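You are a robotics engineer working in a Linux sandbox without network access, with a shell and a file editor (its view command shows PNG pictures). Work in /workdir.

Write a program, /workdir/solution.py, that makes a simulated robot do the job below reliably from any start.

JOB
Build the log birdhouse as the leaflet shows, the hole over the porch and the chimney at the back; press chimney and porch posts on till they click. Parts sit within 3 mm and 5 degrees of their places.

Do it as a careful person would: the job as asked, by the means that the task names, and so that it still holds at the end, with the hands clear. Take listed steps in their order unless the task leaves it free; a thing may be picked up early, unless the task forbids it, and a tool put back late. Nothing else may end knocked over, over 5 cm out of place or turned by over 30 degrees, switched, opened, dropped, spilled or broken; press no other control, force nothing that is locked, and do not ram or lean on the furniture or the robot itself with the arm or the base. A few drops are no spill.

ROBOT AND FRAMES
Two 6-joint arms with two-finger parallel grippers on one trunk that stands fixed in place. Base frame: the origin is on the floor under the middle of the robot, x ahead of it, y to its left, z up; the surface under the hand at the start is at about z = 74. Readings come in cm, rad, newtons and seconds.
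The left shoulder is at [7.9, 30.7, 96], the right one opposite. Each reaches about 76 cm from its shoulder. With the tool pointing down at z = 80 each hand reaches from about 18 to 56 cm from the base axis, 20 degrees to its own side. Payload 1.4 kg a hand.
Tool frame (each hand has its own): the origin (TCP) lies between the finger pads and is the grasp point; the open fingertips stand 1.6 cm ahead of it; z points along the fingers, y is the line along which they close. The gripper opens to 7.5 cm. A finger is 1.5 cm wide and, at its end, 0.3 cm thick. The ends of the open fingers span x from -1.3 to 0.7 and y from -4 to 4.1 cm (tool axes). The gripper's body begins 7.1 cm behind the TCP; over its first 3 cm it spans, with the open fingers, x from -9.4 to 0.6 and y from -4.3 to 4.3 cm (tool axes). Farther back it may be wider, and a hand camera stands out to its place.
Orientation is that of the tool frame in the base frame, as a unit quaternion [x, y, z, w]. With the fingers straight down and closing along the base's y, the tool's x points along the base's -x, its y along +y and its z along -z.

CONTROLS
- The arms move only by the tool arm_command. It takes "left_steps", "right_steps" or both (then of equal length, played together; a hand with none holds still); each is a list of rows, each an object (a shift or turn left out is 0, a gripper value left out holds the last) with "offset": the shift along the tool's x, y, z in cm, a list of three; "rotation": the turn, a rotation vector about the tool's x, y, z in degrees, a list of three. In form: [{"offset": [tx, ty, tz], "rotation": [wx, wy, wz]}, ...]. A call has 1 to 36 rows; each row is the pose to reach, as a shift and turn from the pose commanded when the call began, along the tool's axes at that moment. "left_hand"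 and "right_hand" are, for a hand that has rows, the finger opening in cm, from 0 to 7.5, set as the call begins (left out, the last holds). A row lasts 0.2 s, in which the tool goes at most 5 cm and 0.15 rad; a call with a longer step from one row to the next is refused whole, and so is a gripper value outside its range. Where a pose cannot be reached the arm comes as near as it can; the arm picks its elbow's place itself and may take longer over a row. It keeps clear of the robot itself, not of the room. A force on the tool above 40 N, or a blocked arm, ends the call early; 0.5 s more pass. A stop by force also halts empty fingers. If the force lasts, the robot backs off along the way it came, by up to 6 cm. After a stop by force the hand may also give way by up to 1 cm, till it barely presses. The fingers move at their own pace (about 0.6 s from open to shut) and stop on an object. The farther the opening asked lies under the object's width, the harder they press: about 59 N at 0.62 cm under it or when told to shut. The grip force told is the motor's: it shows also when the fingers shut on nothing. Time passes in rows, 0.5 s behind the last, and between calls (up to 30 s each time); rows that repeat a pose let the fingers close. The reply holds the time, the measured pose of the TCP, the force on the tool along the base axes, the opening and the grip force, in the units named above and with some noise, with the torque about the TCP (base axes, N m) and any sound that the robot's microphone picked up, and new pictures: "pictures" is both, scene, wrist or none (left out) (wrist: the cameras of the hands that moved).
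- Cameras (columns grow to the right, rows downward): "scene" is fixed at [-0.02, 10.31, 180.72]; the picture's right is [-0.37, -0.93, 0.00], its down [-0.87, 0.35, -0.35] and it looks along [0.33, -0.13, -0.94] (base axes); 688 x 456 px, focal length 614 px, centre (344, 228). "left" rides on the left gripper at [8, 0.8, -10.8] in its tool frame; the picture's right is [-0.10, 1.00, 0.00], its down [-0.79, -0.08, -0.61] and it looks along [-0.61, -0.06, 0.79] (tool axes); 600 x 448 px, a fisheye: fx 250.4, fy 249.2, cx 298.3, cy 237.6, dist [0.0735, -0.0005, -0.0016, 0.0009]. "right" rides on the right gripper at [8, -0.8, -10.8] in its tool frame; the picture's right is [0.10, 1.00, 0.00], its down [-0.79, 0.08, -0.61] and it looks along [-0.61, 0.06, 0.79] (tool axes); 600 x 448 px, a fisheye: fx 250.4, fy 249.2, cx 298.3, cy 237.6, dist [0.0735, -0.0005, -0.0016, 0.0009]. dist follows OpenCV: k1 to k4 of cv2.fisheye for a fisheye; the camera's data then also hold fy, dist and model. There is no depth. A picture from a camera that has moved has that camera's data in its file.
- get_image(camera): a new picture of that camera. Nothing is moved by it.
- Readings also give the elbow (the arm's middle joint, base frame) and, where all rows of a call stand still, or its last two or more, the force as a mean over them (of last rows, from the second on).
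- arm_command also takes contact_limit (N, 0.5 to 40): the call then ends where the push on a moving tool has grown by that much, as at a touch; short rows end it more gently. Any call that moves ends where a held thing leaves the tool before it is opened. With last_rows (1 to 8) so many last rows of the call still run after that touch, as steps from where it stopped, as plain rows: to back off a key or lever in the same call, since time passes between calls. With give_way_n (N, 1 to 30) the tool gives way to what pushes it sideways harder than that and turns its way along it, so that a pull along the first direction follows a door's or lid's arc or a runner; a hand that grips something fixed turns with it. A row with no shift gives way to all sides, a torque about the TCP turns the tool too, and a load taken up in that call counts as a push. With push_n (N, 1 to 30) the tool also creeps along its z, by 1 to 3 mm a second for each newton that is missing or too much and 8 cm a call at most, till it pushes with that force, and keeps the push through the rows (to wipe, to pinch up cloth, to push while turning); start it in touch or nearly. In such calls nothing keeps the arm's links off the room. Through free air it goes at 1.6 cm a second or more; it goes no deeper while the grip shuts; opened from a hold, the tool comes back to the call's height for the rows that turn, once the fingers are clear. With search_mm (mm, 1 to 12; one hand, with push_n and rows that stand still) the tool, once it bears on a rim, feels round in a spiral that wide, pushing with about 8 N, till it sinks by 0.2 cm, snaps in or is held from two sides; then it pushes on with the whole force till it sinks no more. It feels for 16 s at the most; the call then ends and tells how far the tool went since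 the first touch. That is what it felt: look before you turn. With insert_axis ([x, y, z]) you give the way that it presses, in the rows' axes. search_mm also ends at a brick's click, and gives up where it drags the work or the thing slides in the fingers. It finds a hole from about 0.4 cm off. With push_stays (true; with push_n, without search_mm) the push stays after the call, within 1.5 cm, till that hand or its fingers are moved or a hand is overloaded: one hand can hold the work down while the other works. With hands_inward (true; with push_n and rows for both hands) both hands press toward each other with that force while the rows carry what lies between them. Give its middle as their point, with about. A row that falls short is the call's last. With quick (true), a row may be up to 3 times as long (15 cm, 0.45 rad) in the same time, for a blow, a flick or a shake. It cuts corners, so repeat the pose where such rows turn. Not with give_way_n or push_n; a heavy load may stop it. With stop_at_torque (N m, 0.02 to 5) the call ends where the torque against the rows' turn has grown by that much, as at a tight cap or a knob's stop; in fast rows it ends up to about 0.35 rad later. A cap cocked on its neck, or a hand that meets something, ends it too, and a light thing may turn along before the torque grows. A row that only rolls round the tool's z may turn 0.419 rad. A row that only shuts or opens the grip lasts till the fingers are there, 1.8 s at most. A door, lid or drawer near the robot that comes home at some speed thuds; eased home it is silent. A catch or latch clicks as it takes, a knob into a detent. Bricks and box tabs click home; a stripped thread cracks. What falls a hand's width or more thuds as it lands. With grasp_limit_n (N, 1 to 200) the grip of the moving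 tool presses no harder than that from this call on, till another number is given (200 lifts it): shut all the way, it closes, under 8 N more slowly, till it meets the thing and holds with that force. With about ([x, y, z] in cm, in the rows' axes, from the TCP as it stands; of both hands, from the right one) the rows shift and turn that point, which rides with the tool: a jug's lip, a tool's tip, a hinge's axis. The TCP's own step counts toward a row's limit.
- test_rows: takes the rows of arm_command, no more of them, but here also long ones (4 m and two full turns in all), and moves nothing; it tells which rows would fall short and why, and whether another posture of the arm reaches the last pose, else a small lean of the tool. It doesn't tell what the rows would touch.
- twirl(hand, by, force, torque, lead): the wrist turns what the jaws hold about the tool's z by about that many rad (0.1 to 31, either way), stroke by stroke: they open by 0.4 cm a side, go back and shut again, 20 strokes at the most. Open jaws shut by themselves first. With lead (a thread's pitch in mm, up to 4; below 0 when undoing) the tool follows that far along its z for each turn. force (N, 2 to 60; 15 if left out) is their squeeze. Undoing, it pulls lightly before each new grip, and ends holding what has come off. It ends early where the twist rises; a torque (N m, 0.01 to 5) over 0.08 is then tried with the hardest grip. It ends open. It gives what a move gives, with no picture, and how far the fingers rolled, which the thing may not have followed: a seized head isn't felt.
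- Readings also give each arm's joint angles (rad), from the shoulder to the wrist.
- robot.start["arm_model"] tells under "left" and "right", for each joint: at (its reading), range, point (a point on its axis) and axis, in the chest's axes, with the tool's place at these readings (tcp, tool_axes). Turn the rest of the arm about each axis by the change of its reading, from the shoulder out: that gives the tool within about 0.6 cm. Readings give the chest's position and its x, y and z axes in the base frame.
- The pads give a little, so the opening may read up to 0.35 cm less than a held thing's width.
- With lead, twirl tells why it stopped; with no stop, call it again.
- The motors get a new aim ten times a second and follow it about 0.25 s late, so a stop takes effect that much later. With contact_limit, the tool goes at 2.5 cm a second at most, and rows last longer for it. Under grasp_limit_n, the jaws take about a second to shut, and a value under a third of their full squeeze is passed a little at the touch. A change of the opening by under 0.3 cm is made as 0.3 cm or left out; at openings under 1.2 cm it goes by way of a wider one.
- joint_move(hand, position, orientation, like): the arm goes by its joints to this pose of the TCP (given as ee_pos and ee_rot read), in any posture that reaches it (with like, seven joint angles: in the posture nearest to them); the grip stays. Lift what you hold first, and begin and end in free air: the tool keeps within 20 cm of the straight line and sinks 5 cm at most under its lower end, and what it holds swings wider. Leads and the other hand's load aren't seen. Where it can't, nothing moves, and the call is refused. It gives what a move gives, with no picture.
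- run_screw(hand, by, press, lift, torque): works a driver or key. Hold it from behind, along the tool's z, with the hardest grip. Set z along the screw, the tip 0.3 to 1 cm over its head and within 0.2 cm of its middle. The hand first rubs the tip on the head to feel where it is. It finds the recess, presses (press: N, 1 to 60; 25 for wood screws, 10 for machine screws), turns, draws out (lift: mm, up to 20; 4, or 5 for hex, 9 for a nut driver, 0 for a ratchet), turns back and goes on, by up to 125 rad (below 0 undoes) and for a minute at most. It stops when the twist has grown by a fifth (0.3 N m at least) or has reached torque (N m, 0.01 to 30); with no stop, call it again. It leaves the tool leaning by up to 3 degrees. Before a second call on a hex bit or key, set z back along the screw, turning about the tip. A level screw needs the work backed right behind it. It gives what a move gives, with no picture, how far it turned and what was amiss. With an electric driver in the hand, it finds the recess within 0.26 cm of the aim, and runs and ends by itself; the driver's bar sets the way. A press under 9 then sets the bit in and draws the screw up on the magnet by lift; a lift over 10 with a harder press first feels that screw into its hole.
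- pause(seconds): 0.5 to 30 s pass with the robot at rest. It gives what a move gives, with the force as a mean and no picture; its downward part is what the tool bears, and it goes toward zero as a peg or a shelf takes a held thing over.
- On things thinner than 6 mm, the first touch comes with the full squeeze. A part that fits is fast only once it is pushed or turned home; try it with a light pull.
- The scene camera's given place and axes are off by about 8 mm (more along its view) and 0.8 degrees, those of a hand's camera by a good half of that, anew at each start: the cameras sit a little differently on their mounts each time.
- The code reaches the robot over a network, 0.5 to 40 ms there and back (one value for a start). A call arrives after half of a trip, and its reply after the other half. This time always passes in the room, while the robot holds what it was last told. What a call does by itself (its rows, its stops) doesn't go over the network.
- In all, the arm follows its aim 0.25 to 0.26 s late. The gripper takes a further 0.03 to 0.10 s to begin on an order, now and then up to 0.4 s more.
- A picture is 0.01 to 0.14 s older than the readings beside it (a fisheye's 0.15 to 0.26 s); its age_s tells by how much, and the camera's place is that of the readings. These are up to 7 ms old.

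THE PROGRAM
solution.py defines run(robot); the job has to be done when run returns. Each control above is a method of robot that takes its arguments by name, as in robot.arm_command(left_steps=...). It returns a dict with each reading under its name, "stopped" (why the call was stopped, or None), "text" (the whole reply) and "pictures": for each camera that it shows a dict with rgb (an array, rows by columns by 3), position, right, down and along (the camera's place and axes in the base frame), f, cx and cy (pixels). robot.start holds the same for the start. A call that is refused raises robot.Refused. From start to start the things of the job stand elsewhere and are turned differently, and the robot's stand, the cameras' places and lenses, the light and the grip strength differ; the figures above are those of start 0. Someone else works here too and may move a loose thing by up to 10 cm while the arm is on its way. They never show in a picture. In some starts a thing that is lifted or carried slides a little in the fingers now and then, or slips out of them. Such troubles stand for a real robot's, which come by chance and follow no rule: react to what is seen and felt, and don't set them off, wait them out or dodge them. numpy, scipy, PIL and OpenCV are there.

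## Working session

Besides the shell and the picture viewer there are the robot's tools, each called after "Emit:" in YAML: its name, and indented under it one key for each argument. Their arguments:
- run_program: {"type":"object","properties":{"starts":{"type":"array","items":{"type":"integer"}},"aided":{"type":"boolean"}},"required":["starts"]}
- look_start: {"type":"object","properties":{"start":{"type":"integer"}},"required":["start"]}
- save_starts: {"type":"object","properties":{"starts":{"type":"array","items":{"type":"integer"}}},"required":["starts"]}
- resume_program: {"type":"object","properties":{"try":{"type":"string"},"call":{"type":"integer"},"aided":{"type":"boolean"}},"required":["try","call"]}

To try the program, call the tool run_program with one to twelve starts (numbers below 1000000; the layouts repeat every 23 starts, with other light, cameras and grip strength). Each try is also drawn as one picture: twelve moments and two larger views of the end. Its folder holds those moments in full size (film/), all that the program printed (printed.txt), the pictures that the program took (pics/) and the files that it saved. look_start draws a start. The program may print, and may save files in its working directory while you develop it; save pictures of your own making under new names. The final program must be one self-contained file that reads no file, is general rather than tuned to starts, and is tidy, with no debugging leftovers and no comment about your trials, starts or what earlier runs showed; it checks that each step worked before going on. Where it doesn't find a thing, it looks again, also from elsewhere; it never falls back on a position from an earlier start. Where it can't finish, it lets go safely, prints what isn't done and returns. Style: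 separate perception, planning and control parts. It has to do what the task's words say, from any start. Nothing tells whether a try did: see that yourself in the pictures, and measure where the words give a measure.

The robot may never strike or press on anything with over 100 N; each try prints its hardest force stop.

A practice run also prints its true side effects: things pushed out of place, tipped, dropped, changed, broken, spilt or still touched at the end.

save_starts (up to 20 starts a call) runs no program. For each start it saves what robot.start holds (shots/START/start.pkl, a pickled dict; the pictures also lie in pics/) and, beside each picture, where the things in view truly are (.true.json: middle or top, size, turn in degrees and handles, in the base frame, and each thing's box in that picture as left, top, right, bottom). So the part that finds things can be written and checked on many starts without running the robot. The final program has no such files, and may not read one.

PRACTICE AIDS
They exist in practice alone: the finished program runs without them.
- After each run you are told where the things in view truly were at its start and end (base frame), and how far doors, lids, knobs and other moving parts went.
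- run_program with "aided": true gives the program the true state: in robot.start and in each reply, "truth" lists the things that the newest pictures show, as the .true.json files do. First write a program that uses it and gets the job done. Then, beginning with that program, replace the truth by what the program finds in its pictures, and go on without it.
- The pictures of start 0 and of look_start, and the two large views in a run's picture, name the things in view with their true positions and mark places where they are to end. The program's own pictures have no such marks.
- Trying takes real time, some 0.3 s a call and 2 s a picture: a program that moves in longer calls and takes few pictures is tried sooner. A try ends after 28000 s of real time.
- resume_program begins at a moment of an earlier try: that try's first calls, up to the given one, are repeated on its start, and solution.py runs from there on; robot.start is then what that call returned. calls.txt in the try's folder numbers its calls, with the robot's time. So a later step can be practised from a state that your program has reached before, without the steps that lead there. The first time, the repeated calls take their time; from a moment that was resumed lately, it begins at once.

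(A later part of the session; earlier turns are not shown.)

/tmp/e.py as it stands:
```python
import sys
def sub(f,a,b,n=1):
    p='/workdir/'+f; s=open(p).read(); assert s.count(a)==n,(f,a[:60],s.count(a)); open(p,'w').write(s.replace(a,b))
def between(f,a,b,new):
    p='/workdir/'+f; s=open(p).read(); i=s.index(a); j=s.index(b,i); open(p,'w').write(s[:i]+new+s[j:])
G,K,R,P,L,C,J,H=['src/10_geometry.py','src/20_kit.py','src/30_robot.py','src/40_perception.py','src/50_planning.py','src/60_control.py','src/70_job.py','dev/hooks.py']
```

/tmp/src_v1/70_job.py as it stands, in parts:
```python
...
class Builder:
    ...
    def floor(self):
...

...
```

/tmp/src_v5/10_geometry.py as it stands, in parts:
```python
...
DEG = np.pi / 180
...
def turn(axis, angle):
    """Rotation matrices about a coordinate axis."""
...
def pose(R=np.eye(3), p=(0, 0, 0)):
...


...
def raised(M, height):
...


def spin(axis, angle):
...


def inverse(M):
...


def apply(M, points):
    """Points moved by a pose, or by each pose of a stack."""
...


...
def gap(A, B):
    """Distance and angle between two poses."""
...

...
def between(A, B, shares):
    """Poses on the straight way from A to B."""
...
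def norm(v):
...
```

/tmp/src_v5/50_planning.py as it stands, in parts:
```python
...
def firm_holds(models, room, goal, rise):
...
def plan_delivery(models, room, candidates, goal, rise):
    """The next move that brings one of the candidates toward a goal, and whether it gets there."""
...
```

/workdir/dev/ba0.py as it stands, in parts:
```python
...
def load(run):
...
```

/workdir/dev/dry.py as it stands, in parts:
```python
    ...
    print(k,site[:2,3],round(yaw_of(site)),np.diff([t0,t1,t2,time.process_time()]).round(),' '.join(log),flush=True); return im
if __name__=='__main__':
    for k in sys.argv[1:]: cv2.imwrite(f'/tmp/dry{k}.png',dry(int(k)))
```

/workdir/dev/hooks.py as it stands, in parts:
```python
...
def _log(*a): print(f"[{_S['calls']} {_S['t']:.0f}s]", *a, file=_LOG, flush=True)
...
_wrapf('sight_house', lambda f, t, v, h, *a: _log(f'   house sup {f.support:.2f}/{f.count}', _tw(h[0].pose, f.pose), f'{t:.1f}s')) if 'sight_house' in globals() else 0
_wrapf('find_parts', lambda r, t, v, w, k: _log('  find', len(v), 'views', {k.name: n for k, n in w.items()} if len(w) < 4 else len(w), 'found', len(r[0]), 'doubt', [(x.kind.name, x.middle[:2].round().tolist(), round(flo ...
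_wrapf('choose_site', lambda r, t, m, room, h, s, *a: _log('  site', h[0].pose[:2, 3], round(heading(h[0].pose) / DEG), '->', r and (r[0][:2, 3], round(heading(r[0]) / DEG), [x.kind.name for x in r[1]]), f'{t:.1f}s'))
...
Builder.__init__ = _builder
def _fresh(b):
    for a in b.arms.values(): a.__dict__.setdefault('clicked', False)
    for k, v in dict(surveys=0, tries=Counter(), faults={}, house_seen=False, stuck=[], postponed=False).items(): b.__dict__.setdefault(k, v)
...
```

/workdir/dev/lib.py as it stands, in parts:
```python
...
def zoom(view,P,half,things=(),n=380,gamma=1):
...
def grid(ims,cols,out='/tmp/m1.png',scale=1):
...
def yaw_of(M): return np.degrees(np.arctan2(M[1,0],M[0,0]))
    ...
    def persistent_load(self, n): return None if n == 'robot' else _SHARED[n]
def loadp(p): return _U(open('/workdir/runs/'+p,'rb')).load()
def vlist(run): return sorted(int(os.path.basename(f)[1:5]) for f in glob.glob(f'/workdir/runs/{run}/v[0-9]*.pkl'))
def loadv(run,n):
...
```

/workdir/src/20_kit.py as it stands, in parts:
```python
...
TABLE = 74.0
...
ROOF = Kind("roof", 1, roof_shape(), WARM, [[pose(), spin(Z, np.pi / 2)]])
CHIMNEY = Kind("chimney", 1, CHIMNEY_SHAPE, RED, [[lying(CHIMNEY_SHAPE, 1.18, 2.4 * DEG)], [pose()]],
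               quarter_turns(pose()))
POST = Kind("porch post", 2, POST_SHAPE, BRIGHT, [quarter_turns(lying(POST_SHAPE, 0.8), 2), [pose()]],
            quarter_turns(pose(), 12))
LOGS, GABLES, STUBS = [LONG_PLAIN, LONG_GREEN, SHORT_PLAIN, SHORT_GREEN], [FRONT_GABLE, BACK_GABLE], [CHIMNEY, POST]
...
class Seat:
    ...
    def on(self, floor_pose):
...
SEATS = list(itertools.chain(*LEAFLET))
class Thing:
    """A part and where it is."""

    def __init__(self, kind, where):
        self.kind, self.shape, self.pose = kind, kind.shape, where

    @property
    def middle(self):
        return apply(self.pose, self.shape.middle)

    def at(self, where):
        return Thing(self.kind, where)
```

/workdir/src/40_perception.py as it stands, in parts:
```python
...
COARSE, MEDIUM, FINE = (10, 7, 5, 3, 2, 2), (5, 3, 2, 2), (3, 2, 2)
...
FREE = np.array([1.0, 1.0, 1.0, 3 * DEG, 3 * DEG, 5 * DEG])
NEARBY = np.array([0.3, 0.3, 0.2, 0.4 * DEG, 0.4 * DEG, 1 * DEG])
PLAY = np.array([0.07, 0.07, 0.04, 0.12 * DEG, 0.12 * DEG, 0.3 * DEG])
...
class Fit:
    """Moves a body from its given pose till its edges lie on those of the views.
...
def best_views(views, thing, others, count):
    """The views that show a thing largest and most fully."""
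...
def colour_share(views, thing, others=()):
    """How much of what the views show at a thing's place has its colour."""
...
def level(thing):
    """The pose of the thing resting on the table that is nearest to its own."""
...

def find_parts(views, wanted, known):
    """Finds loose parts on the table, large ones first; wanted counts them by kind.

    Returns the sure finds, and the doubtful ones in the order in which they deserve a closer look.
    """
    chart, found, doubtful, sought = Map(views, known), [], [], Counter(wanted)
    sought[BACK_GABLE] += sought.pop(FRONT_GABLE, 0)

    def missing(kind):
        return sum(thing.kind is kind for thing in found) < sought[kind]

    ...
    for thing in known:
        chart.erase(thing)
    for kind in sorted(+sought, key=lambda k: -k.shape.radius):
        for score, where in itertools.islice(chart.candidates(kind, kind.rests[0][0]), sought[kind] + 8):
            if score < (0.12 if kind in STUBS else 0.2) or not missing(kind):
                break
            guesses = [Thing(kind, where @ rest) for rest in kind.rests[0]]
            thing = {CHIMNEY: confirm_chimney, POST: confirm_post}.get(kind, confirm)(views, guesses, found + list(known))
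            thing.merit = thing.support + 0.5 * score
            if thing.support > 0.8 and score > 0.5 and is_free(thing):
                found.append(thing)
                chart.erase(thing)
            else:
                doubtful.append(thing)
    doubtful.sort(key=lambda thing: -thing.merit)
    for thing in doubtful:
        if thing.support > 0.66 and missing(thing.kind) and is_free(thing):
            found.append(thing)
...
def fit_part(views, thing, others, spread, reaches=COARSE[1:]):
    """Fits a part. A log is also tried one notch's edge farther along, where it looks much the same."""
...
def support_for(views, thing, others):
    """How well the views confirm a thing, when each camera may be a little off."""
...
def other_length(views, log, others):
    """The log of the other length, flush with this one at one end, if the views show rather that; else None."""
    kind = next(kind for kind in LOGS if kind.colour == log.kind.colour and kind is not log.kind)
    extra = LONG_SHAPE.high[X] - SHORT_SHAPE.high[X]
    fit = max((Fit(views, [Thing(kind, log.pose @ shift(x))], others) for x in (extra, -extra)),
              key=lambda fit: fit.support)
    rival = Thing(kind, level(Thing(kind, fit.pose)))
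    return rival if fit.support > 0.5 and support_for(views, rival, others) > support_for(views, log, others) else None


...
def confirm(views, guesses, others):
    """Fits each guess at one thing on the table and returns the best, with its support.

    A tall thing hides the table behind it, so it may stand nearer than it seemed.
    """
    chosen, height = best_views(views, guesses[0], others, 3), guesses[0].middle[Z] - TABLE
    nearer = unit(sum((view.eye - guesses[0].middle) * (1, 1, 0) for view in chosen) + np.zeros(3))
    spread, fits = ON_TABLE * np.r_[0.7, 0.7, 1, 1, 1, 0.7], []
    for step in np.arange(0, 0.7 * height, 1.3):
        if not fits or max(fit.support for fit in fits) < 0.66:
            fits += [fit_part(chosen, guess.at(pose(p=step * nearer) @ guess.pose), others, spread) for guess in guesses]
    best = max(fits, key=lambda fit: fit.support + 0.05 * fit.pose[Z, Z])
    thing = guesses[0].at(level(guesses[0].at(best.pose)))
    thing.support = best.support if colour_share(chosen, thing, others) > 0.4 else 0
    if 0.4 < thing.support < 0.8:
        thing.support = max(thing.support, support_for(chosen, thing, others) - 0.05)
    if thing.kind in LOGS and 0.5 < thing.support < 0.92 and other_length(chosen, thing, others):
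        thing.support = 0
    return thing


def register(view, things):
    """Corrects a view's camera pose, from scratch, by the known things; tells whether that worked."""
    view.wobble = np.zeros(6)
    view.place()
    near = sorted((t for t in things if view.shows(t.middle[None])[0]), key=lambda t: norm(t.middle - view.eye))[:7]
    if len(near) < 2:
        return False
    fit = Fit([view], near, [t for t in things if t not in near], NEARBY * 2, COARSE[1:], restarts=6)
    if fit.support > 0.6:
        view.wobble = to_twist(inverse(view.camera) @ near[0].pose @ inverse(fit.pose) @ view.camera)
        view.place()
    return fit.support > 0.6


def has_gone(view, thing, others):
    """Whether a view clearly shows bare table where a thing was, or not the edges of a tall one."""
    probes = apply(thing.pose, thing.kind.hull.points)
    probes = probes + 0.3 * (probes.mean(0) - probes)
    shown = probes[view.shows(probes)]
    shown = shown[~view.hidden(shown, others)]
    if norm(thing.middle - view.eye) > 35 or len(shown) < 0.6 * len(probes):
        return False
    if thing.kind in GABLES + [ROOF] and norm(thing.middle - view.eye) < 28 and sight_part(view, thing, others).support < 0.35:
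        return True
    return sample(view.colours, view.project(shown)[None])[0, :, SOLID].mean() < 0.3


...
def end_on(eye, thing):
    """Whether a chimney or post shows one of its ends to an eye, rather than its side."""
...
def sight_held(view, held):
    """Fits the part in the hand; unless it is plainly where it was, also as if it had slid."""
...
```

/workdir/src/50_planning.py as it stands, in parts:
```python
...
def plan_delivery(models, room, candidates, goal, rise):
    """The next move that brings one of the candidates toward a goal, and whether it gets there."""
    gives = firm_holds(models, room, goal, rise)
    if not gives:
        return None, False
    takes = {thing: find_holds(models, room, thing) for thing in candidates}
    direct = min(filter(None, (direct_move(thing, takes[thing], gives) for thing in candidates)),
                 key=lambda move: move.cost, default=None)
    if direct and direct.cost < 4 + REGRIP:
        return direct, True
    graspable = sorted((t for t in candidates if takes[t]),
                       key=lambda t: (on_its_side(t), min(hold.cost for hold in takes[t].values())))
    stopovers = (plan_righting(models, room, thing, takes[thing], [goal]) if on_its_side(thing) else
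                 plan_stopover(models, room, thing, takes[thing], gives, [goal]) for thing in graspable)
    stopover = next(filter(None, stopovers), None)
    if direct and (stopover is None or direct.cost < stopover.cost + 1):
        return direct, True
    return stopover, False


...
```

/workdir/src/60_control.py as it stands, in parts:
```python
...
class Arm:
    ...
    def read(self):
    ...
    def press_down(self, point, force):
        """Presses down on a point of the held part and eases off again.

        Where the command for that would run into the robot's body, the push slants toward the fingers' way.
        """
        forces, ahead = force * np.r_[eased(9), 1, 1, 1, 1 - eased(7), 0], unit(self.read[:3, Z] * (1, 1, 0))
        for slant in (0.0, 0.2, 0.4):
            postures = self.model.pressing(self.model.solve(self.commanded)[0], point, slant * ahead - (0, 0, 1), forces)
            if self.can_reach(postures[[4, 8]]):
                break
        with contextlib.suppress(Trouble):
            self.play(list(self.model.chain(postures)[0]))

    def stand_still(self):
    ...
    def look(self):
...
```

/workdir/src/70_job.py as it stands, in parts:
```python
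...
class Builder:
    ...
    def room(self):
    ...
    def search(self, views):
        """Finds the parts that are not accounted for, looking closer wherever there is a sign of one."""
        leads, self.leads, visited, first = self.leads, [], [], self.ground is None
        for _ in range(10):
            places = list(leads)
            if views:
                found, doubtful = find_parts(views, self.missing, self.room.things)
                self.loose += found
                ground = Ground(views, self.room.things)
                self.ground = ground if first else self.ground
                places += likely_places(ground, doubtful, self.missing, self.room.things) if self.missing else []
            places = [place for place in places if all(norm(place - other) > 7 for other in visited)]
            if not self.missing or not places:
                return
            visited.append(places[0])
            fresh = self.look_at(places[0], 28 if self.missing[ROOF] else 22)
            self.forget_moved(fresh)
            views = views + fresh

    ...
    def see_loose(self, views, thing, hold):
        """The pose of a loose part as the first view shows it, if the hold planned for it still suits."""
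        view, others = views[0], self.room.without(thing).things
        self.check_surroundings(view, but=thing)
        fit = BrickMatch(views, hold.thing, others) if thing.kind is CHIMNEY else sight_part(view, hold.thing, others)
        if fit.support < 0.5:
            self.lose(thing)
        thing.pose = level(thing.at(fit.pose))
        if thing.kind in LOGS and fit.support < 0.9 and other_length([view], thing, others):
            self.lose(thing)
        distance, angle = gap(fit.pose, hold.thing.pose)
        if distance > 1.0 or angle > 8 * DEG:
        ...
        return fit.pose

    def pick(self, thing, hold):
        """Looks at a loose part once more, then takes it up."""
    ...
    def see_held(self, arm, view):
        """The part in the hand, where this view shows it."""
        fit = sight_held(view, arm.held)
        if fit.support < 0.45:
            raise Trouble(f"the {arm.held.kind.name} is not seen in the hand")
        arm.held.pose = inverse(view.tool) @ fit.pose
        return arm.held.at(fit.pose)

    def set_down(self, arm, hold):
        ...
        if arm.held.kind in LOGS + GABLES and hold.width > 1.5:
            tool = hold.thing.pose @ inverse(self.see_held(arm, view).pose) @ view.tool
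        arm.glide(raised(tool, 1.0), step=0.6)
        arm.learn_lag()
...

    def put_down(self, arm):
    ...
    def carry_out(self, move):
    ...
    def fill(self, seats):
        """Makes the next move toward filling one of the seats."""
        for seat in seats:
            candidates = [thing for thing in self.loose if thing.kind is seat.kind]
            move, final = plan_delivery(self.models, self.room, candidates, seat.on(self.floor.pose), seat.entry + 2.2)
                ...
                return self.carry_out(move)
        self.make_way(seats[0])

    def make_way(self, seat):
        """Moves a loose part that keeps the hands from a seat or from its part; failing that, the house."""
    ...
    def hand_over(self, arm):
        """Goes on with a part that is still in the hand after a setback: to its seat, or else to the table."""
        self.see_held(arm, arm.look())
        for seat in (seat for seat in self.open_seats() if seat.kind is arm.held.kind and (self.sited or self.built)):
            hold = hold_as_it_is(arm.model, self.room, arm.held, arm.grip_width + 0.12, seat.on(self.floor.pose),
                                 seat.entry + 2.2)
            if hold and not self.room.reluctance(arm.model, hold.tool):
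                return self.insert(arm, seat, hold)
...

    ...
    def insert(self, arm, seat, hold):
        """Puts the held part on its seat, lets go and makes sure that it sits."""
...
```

View /tmp/m1.png

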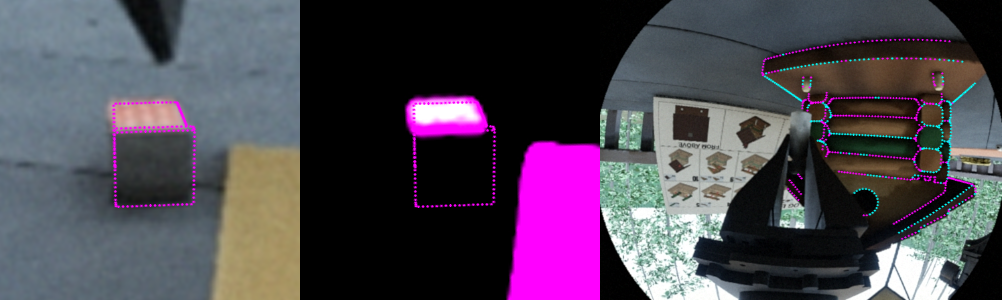

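```bash
cd /workdir; cat > /tmp/t.py <<'E'
from lib import *
run='027_start7'
data=[loadv(run,n) for n in (692,695)]; views=[d[0] for d in data]; known=data[0][2]+data[0][3]
f,d=find_parts(views,Counter({ROOF:1}),known)
print([(t.middle,t.support,yaw_of(t.pose)) for t in d[:4]])
th=[t for t in d if norm(t.middle[:2]-(43,-19))<3][0]
PROPPED=np.array([1.2,1.2,0.8,6*DEG,6*DEG,8*DEG])
ims=[]
for rest in (np.eye(4),spin(Z,np.pi/2)):
  t=time.time()
  g=th.at(raised(th.pose@rest,0.8))
  for k in range(2):
    fit=Fit(views,[g],known,PROPPED,(20,14)+COARSE,restarts=12); g=g.at(fit.pose); print(fit.support,fit.count,g.middle,g.pose[2,:3],yaw_of(g.pose),time.time()-t)
  ims+=[zoom(v,g.middle,14,[g],330) for v in views]
grid(ims,4)
E
./py /tmp/t.py
```

```text
[(array([72.54, -8.68, 79.5 ]), np.float64(0.5249640910867526), np.float64(0.5357154732549022)), (array([ 42.65, -18.55,  79.5 ]), np.float64(0.35654790776924633), np.float64(114.25163459507759)), (array([71.99,  1.69, 79.5 ]), np.float64(0.3275313939962066), np.float64(7.908052590058536)), (array([73.58, 19.69, 79.5 ]), np.float64(0.33263311609230733), np.float64(167.3197466897477))]
0.6931131342948916 889 [ 42.56 -19.06  80.41] [ 0.08 -0.    1.  ] 114.33617394225678 0.36203575134277344
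0.703320594682404 904 [ 42.56 -19.06  80.41] [ 0.08 -0.    1.  ] 114.339837817608 0.7432582378387451
0.1643000860273514 744 [ 42.57 -18.86  80.61] [0.03 0.04 1.  ] -147.99378771910642 0.32555532455444336
0.14271946306733196 750 [ 42.39 -21.08  80.13] [ 0.03 -0.06  1.  ] -151.1516967698495 0.6607179641723633
```

View /tmp/m1.png

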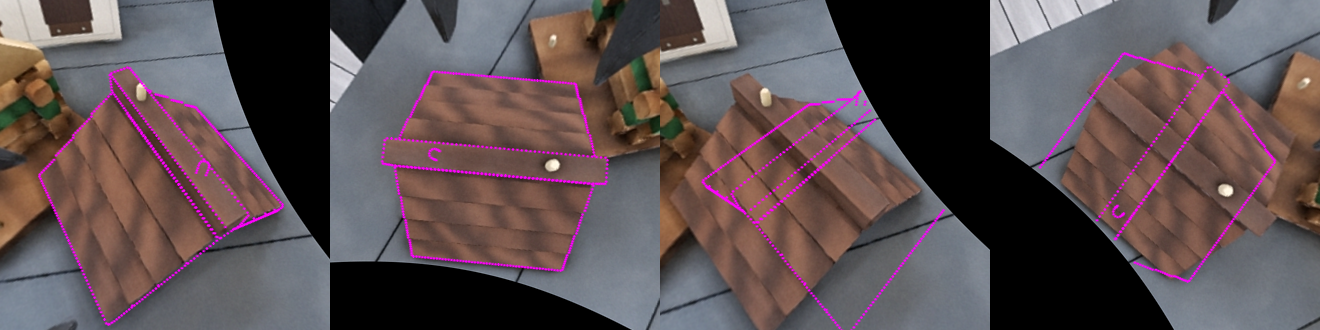

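```bash
cd /workdir; cp -r src /tmp/src_v6; cat > /tmp/p.py <<'E'
from e import *
sub(K,'''    """A part and where it is."""

    def __init__(self, kind, where):
        self.kind, self.shape, self.pose = kind, kind.shape, where
''','''    """A part and where it is. A propped one has fallen partly on something else."""

    def __init__(self, kind, where):
        self.kind, self.shape, self.pose, self.propped = kind, kind.shape, where, False
''')
sub(P,"NEARBY = np.array([0.3,","PROPPED = np.array([1.2, 1.2, 0.8, 6 * DEG, 6 * DEG, 8 * DEG])\nNEARBY = np.array([0.3,")
sub(P,'''def find_parts(views, wanted, known):
    """Finds loose parts on the table, large ones first; wanted counts them by kind.
''','''def touching(thing, others, margin):
    points = apply(thing.pose, thing.shape.points)
    return any(other.shape.distance(apply(inverse(other.pose), points), margin + 1).min() < margin for other in others)


def find_parts(views, wanted, known, fallen=False):
    """Finds loose parts on the table, large ones first; wanted counts them by kind. Fallen ones may be propped.
''')
sub(P,'''            thing.merit = thing.support + 0.5 * score
''','''            if fallen and thing.support < 0.8 and kind not in STUBS and touching(guesses[0], known, 0.5):
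                thing = max(thing, confirm_propped(views, guesses, found + list(known)), key=lambda t: t.support)
            thing.merit = thing.support + 0.5 * score
''')
between(P,"    thing.support = best.support if colour_share(chosen","def register(",'''    return rate(chosen, thing, others, best.support)


def confirm_propped(views, guesses, others):
    """Like confirm, for a thing that may rest on one of the others; that takes two near views."""
    chosen = [view for view in best_views(views, guesses[0], others, 3) if norm(view.eye - guesses[0].middle) < 40]
    fits = [Fit(chosen, [guess.at(raised(guess.pose, rise))], others, PROPPED, (20, 14) + COARSE, restarts=9)
            for guess in guesses for rise in (0.8, 2.0)]
    best = max(fits, key=lambda fit: fit.support)
    best = fit_part(chosen, guesses[0].at(best.pose), others, PROPPED, MEDIUM)
    thing = guesses[0].at(best.pose)
    thing.propped = thing.middle[Z] > thing.at(level(thing)).middle[Z] + 0.4 and touching(thing, others, 0.6)
    return rate(chosen, thing, others, best.support * thing.propped * (len(chosen) > 1))


def rate(views, thing, others, support):
    """Gives a thing the support of its fit, unless its colour or its length is wrong."""
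    thing.support = support if colour_share(views, thing, others) > 0.4 else 0
    if 0.4 < thing.support < 0.8:
        thing.support = max(thing.support, support_for(views, thing, others) - 0.05)
    if thing.kind in LOGS and 0.5 < thing.support < 0.92 and other_length(views, thing, others):
        thing.support = 0
    return thing


''')
sub(P,'''    rival = Thing(kind, level(Thing(kind, fit.pose)))
''','''    rival = Thing(kind, fit.pose if log.propped else level(Thing(kind, fit.pose)))
''')
sub(P,'''    if norm(thing.middle - view.eye) > 35 or len(shown) < 0.6 * len(probes):
        return False
''','''    if norm(thing.middle - view.eye) > 35 or len(shown) < 0.6 * len(probes):
        return False
    if thing.kind is CHIMNEY and end_on(view.eye, thing):
        return False
''')
sub(J,"find_parts(views, self.missing, self.room.things)","find_parts(views, self.missing, self.room.things, fallen=not first)")
sub(J,"        thing.pose = level(thing.at(fit.pose))\n        if thing.kind in LOGS and fit","        thing.pose = fit.pose if thing.propped else level(thing.at(fit.pose))\n        if thing.kind in LOGS and fit")
sub(J,'''        """The part in the hand, where this view shows it."""
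        fit = sight_held(view, arm.held)
        if fit.support < 0.45:
''','''        """The part in the hand, where this view shows it; less proof will do if that is where it was."""
        fit = sight_held(view, arm.held)
        distance, angle = gap(fit.pose, view.tool @ arm.held.pose)
        if fit.support < (0.25 if distance < 0.4 and angle < 3 * DEG else 0.45):
''')
sub(J,'''            tool = hold.thing.pose @ inverse(self.see_held(arm, view).pose) @ view.tool
''','''            with contextlib.suppress(Trouble):
                tool = hold.thing.pose @ inverse(self.see_held(arm, view).pose) @ view.tool
''')
sub(J,'''        self.see_held(arm, arm.look())
        for seat in (seat''','''        try:
            self.see_held(arm, arm.look())
        except Trouble:
            return self.put_down(arm)
        for seat in (seat''')
between(J,"        for seat in seats:\n            candidates","        self.make_way(seats[0])",'''        for seat, propped_only in itertools.product(seats, (True, False)):
            candidates = [thing for thing in self.loose if thing.kind is seat.kind and thing.propped >= propped_only]
            move, final = plan_delivery(self.models, self.room, candidates, seat.on(self.floor.pose), seat.entry + 2.2)
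            if final:
                return self.insert(self.pick(move.thing, move.take), seat, move.give)
            if move:
                return self.carry_out(move)
''')
sub(J,'''        """Makes the next move toward filling one of the seats."""''','''        """Makes the next move toward filling one of the seats; a part that lies on another goes first."""''')
sub(L,'''    gives = firm_holds(models, room, goal, rise)
    if not gives:''','''    gives = candidates and firm_holds(models, room, goal, rise)
    if not gives:''')
sub(H,"lambda r, t, v, w, k: _log('  find'","lambda r, t, v, w, k, **kw: _log('  find', ['PROPPED' for x in r[0] if x.propped] or ''")
sub(H,"def _fresh(b):","Thing.propped = False\ndef _fresh(b):")
sub('dev/lib.py',"def loadp(p)","Thing.propped=False\ndef loadp(p)")
E
python3 /tmp/p.py; grep -n "def distance" -A22 src/10_geometry.py; cat > /tmp/t.py <<'E'
from lib import *
run='027_start7'
data=[loadv(run,n) for n in (692,695)]; views=[d[0] for d in data]; known=data[0][2]+data[0][3]
t=time.time(); f,d=find_parts(views,Counter({ROOF:1}),known,True); print(time.time()-t)
for l in (f,d[:3]): print([(t.middle,t.support,yaw_of(t.pose),t.propped) for t in l])
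E
./py /tmp/t.py; ls runs/027_start7/ck06*
```

```text
216:    def distance(self, points, limit):
217-        """Lower bound of the distance to points given in the shape's frame, up to a limit for each."""
218-        result = np.zeros(len(points)) + limit
219-        close = np.flatnonzero(np.maximum(self.low - points, points - self.high).max(1) < result)
220-        for faces, (low, high) in zip(self.faces, self.boxes) if len(close) else ():
221-            beyond = np.maximum(low - points[close], points[close] - high)
222-            inside = beyond.max(1) < result[close]
223-            near, to_box = close[inside], norm(np.maximum(beyond[inside], 0))
224-            to_faces = (points[near] @ faces[:, :3].T + faces[:, 3]).max(1)
225-            result[near] = np.minimum(result[near], np.where(to_box > 0, np.maximum(to_faces, to_box), to_faces))
226-        return result
227-
228-    def hides(self, eye, points, grow, short):
229-        """Which points the shape hides from the eye, all in the shape's frame."""
230-        length = norm(points - eye)
231-        rays = unit(points - eye) + 1e-9
232-        a, b = (self.low - grow - eye) / rays, (self.high + grow - eye) / rays
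233-        enter, leave = np.minimum(a, b).max(1), np.maximum(a, b).min(1)
234-        near = np.flatnonzero((enter < leave) & (enter < length) & (leave > 0))
235-        hidden = np.zeros(len(points), bool)
236-        if len(near):
237-            slope = self.faces[..., :3] @ rays[near].T
238-            reach = (grow - self.faces[..., :3] @ eye - self.faces[..., 3])[..., None] / slope
6.630571603775024
[(array([ 42.56, -19.06,  80.41]), np.float64(0.7612301614564415), np.float64(-65.6579515342317), True)]
[]
runs/027_start7/ck0601.pkl
runs/027_start7/ck0607.pkl
runs/027_start7/ck0636.pkl
runs/027_start7/ck0658.pkl
runs/027_start7/ck0676.pkl
runs/027_start7/ck0689.pkl
```

```bash
cd /workdir; ./build dev 027_start7/ck0689.pkl
```

```text
2967 solution.py
```

Emit:
resume_program:
  try: "027_start7"
  call: 689
  aided: true

```text
start 7: the program ran to its end; ended at 1347 s after 194 calls; force stops 0; side effects: none; picture: runs/028_start7/film.png
truly, at the start (base frame, cm): birdhouse floor middle [53.5, -5.8, 79.4], turned -95.0 degrees; long plain log middle [33.7, 0.6, 75.0], turned -89.0 degrees; long plain log middle [54.7, 8.4, 75.0], turned -12.0 degrees; short plain log middle [32.2, -12.1, 75.0], turned 1.0 degrees; short plain log middle [30.4, -19.5, 75.0], turned 10.0 degrees; long plain log middle [24.5, 9.0, 75.0], turned 85.0 degrees; long plain log middle [54.9, 15.2, 75.0], turned -3.0 degrees; short green log middle [34.3, -24.9, 75.0], turned -2.0 degrees; short green log middle [34.4, -42.3, 75.0], turned 21.0 degrees; long green log middle [32.7, 20.6, 75.0], turned 8.0 degrees; long green log middle [55.9, 25.7, 75.0], turned -8.0 degrees; short plain log middle [31.6, -30.9, 75.0], turned -6.0 degrees; short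 plain log middle [31.3, -36.0, 75.0], turned 2.0 degrees; long plain log middle [34.5, 25.5, 75.0], turned 0.0 degrees; long plain log middle [55.7, 20.0, 75.0], turned 6.0 degrees; gable with a hole middle [34.3, 30.9, 77.7], turned -15.0 degrees
truly, at the end (base frame, cm): birdhouse floor middle [49.7, -2.4, 79.4], turned -49.0 degrees; long plain log middle [54.8, 1.9, 82.6], turned -49.0 degrees; long plain log middle [54.7, 2.0, 78.6], turned -49.0 degrees; short plain log middle [55.1, -5.0, 77.6], turned 41.0 degrees; short plain log middle [48.0, 3.4, 77.6], turned 41.0 degrees; long plain log middle [48.3, -3.5, 78.6], turned 131.0 degrees; long plain log middle [48.4, -3.6, 76.6], turned -49.0 degrees; short green log middle [47.9, 3.4, 79.6], turned 41.0 degrees; short green log middle [55.1, -5.0, 79.6], turned 41.0 degrees; long green log middle [48.4, -3.6, 80.6], turned -49.0 degrees; short plain log middle [48.0, 3.3, 81.6], turned 41.0 degrees; short plain log middle [55.1, -5.0, 81.6], turned 41.0 degrees; long plain log middle [48.3, -3.6, 82.6], turned -49.0 degrees; long plain log middle [54.8, 1.8, 76.6], turned -50.0 degrees; gable with a hole middle [48.4, -3.6, 87.2], turned -49.0 degrees; birdhouse roof middle [51.7, -0.8, 88.7], turned -49.0 degrees
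The birdhouse is built.
todo 0 calls 883 cpu 50
```

```bash
cd /workdir; cat > dev/ends.py <<'E'
# ends.py RUN...: the last views of the house from the program's own pictures, one row per run
from lib import *
ims=[]
for run in sys.argv[1:]:
    log=open(f'/workdir/runs/{run}/log.txt').read().split('\n'); row=[]
    for seat in (17,18,19):
        ns=[int(l[1:].split()[0]) for l in log if f'SEAT {seat} ' in l]
        if not ns: continue
        v,h,house,loose=loadv(run,ns[-1]); row.append(zoom(v,house[-1].middle,7,[],200,.7))
    f=cv2.imread(sorted(glob.glob(f'/workdir/runs/{run}/film/11_*'))[-1]); H,W=f.shape[:2]
    row=(row+[np.zeros((200,200,3),np.uint8)]*3)[:3]+[cv2.resize(f[int(.15*H):int(.75*H),int(.4*W):int(.4*W+.6*H)],(200,200),interpolation=cv2.INTER_CUBIC)]
    cv2.putText(row[0],run,(3,14),0,.5,(0,255,255),1); ims+=row
grid(ims,8)
E
./py ends.py 028_start7 027_start{8,13,14,17,18,19,21,22} 026_start{0,4,5}; ls runs/028_start7/film | tail -3
```

```text
09_1009s.png
10_1179s.png
11_1347s.png
```

View /tmp/m1.png

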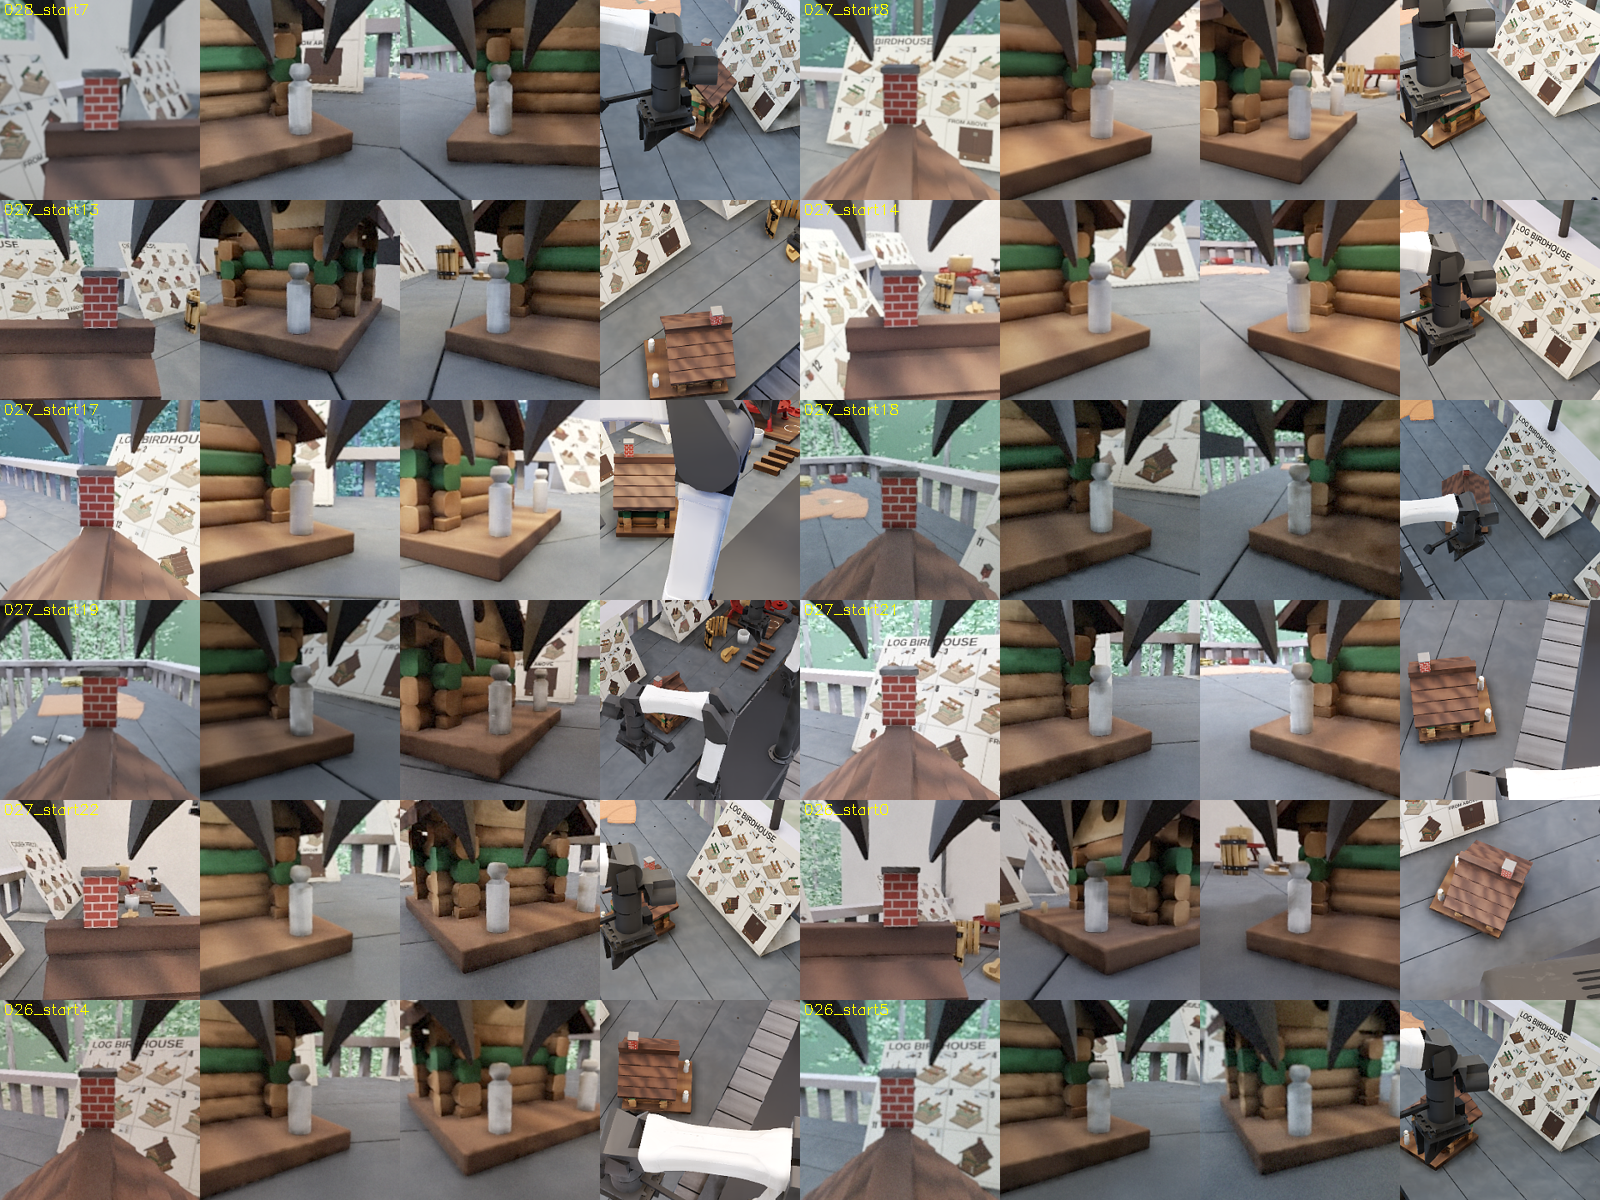

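```bash
cd /workdir; ls runs/027_start18 | grep -vE "^(v|t|ck)[0-9]{4}" ; ls runs/027_start18/pics | tail -3; ./py -c "
import pickle,glob
f=sorted(glob.glob('/workdir/runs/027_start18/t[0-9]*.pkl'))
for g in f[-3:]:
    t=pickle.load(open(g,'rb')); print(g,len(t),[x['name'] for x in t if 'log' not in x['name']])
print(t[0])
"; du -sh runs; df -h . | tail -1
```

```text
calls.txt
film
film.png
log.txt
pics
printed.txt
solution.py
995_right.png
999_right.json
999_right.png
/workdir/runs/027_start18/t0938.pkl 16 ['birdhouse floor', 'gable with a hole', 'plain gable']
/workdir/runs/027_start18/t0942.pkl 16 ['birdhouse floor', 'gable with a hole', 'plain gable']
/workdir/runs/027_start18/t0948.pkl 16 ['birdhouse floor', 'gable with a hole', 'plain gable']
{'name': 'birdhouse floor', 'centre': [47.9, -11.3, 79.4], 'size': [17.0, 19.2, 10.8], 'yaw': -29.0, 'tilt': 0, 'foot_top_z': [74.0, 84.8]}
17G	runs
/dev/vda        252G   19G   64G  23% /
```

```bash
cd /workdir; cat > dev/chk.py <<'E'
# chk.py RUN...: true offsets from the places, from the truth lists of aided runs
from lib import *
def offsets(truth):
    fl=[t for t in truth if 'floor' in t['name']]
    if not fl: return {}
    F=pose(turn(Z,fl[0]['yaw']*DEG),(*fl[0]['centre'][:2],TABLE)); out={}
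    for t in truth:
        seats=[s for s in SEATS if s.kind.name in t['name']]
        if not seats: continue
        s=min(seats,key=lambda s:norm(s.on(F).middle-t['centre'])); d=(np.array(t['centre'])-s.on(F).middle)@F[:3,:3]
        if norm(d)<1.5: out[SEATS.index(s)]=(d,(t['yaw']-yaw_of(s.on(F).pose)+45)%90-45 if s.kind is not POST else 0,t.get('tilt',0))
    return out
if __name__=='__main__':
  for run in sys.argv[1:]:
    log=open(f'/workdir/runs/{run}/log.txt').read().split('\n'); done={int(l.split('SEAT ')[1].split()[0]):int(l[1:].split()[0]) for l in log if 'SEAT ' in l}; last={}
    for f in sorted(glob.glob(f'/workdir/runs/{run}/t[0-9]*.pkl')):
        n=int(f[-8:-4]); last.update({k:v for k,v in offsets(pickle.load(open(f,'rb'))).items() if done.get(k,1e9)<=n})
    logs=[v for k,v in last.items() if k<14]
    print(run,'logs',len(logs),'%.2f %.0f'%(max([norm(v[0]) for v in logs]+[0]),max([abs(v[1]) for v in logs]+[0])),*['%d:%s %.0f/%.0f'%(k,last[k][0],last[k][1],last[k][2]) for k in range(14,20) if k in last])
E
./py chk.py 027_start{8,13,14,17,18,19,20,21,22} 026_start{0,4,5,9,12,15,16} | sed -E 's/ +/ /g'
```

```text
027_start8 logs 14 0.18 1 15:[-0.02 -0.07 -0.06] 1/1
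027_start13 logs 14 0.14 1 15:[ 0.04 -0. -0.06] 0/0
027_start14 logs 14 0.11 1 15:[-0.08 -0. -0.06] 0/0
027_start17 logs 14 0.13 1 14:[-0.07 -0.04 -0.06] 0/0 15:[ 0.12 -0.04 -0.06] 0/0
027_start18 logs 14 0.17 1 14:[ 0.03 0.16 -0.06] 0/0 15:[ 0.12 -0.07 -0.06] 0/0 16:[ 0.04 -0.2 0.02] 0/0
027_start19 logs 14 0.15 1 14:[-0.01 -0.04 -0.06] 0/0 15:[-0.05 -0.02 -0.06] 0/0
027_start20 logs 14 0.11 1 14:[ 0. 0.07 -0.06] 0/0 15:[-0.09 0.08 -0.06] 1/0
027_start21 logs 14 0.18 1 15:[-0.02 -0.04 -0.06] 0/0
027_start22 logs 14 0.11 1 15:[-0.02 -0.04 -0.06] 0/0
026_start0 logs 14 0.13 1 15:[-0.01 0.03 -0.06] 1/0
026_start4 logs 14 0.09 1 14:[-0.03 -0.02 -0.06] 0/0 15:[-0.05 -0.04 -0.06] 0/0 16:[-0.06 -0.07 0.02] 0/0
026_start5 logs 14 0.14 1 14:[ 0.07 0.04 -0.06] 1/0 15:[ 0.11 -0.04 -0.06] 0/0
026_start9 logs 14 0.16 1 15:[ 0.14 -0.07 -0.06] 1/0
026_start12 logs 14 0.15 1 14:[-0.03 0.12 -0.06] 1/0 15:[ 0.04 -0.01 -0.06] 0/0
026_start15 logs 14 0.12 1 15:[-0.06 0.07 -0.06] 0/0
026_start16 logs 14 0.14 1 15:[ 0.07 0.03 -0.06] -1/0
```

```bash
cd /workdir; echo "DROP = 0.3" > dev/drops.py; ./build dev - drops
```

```text
2968 solution.py
```

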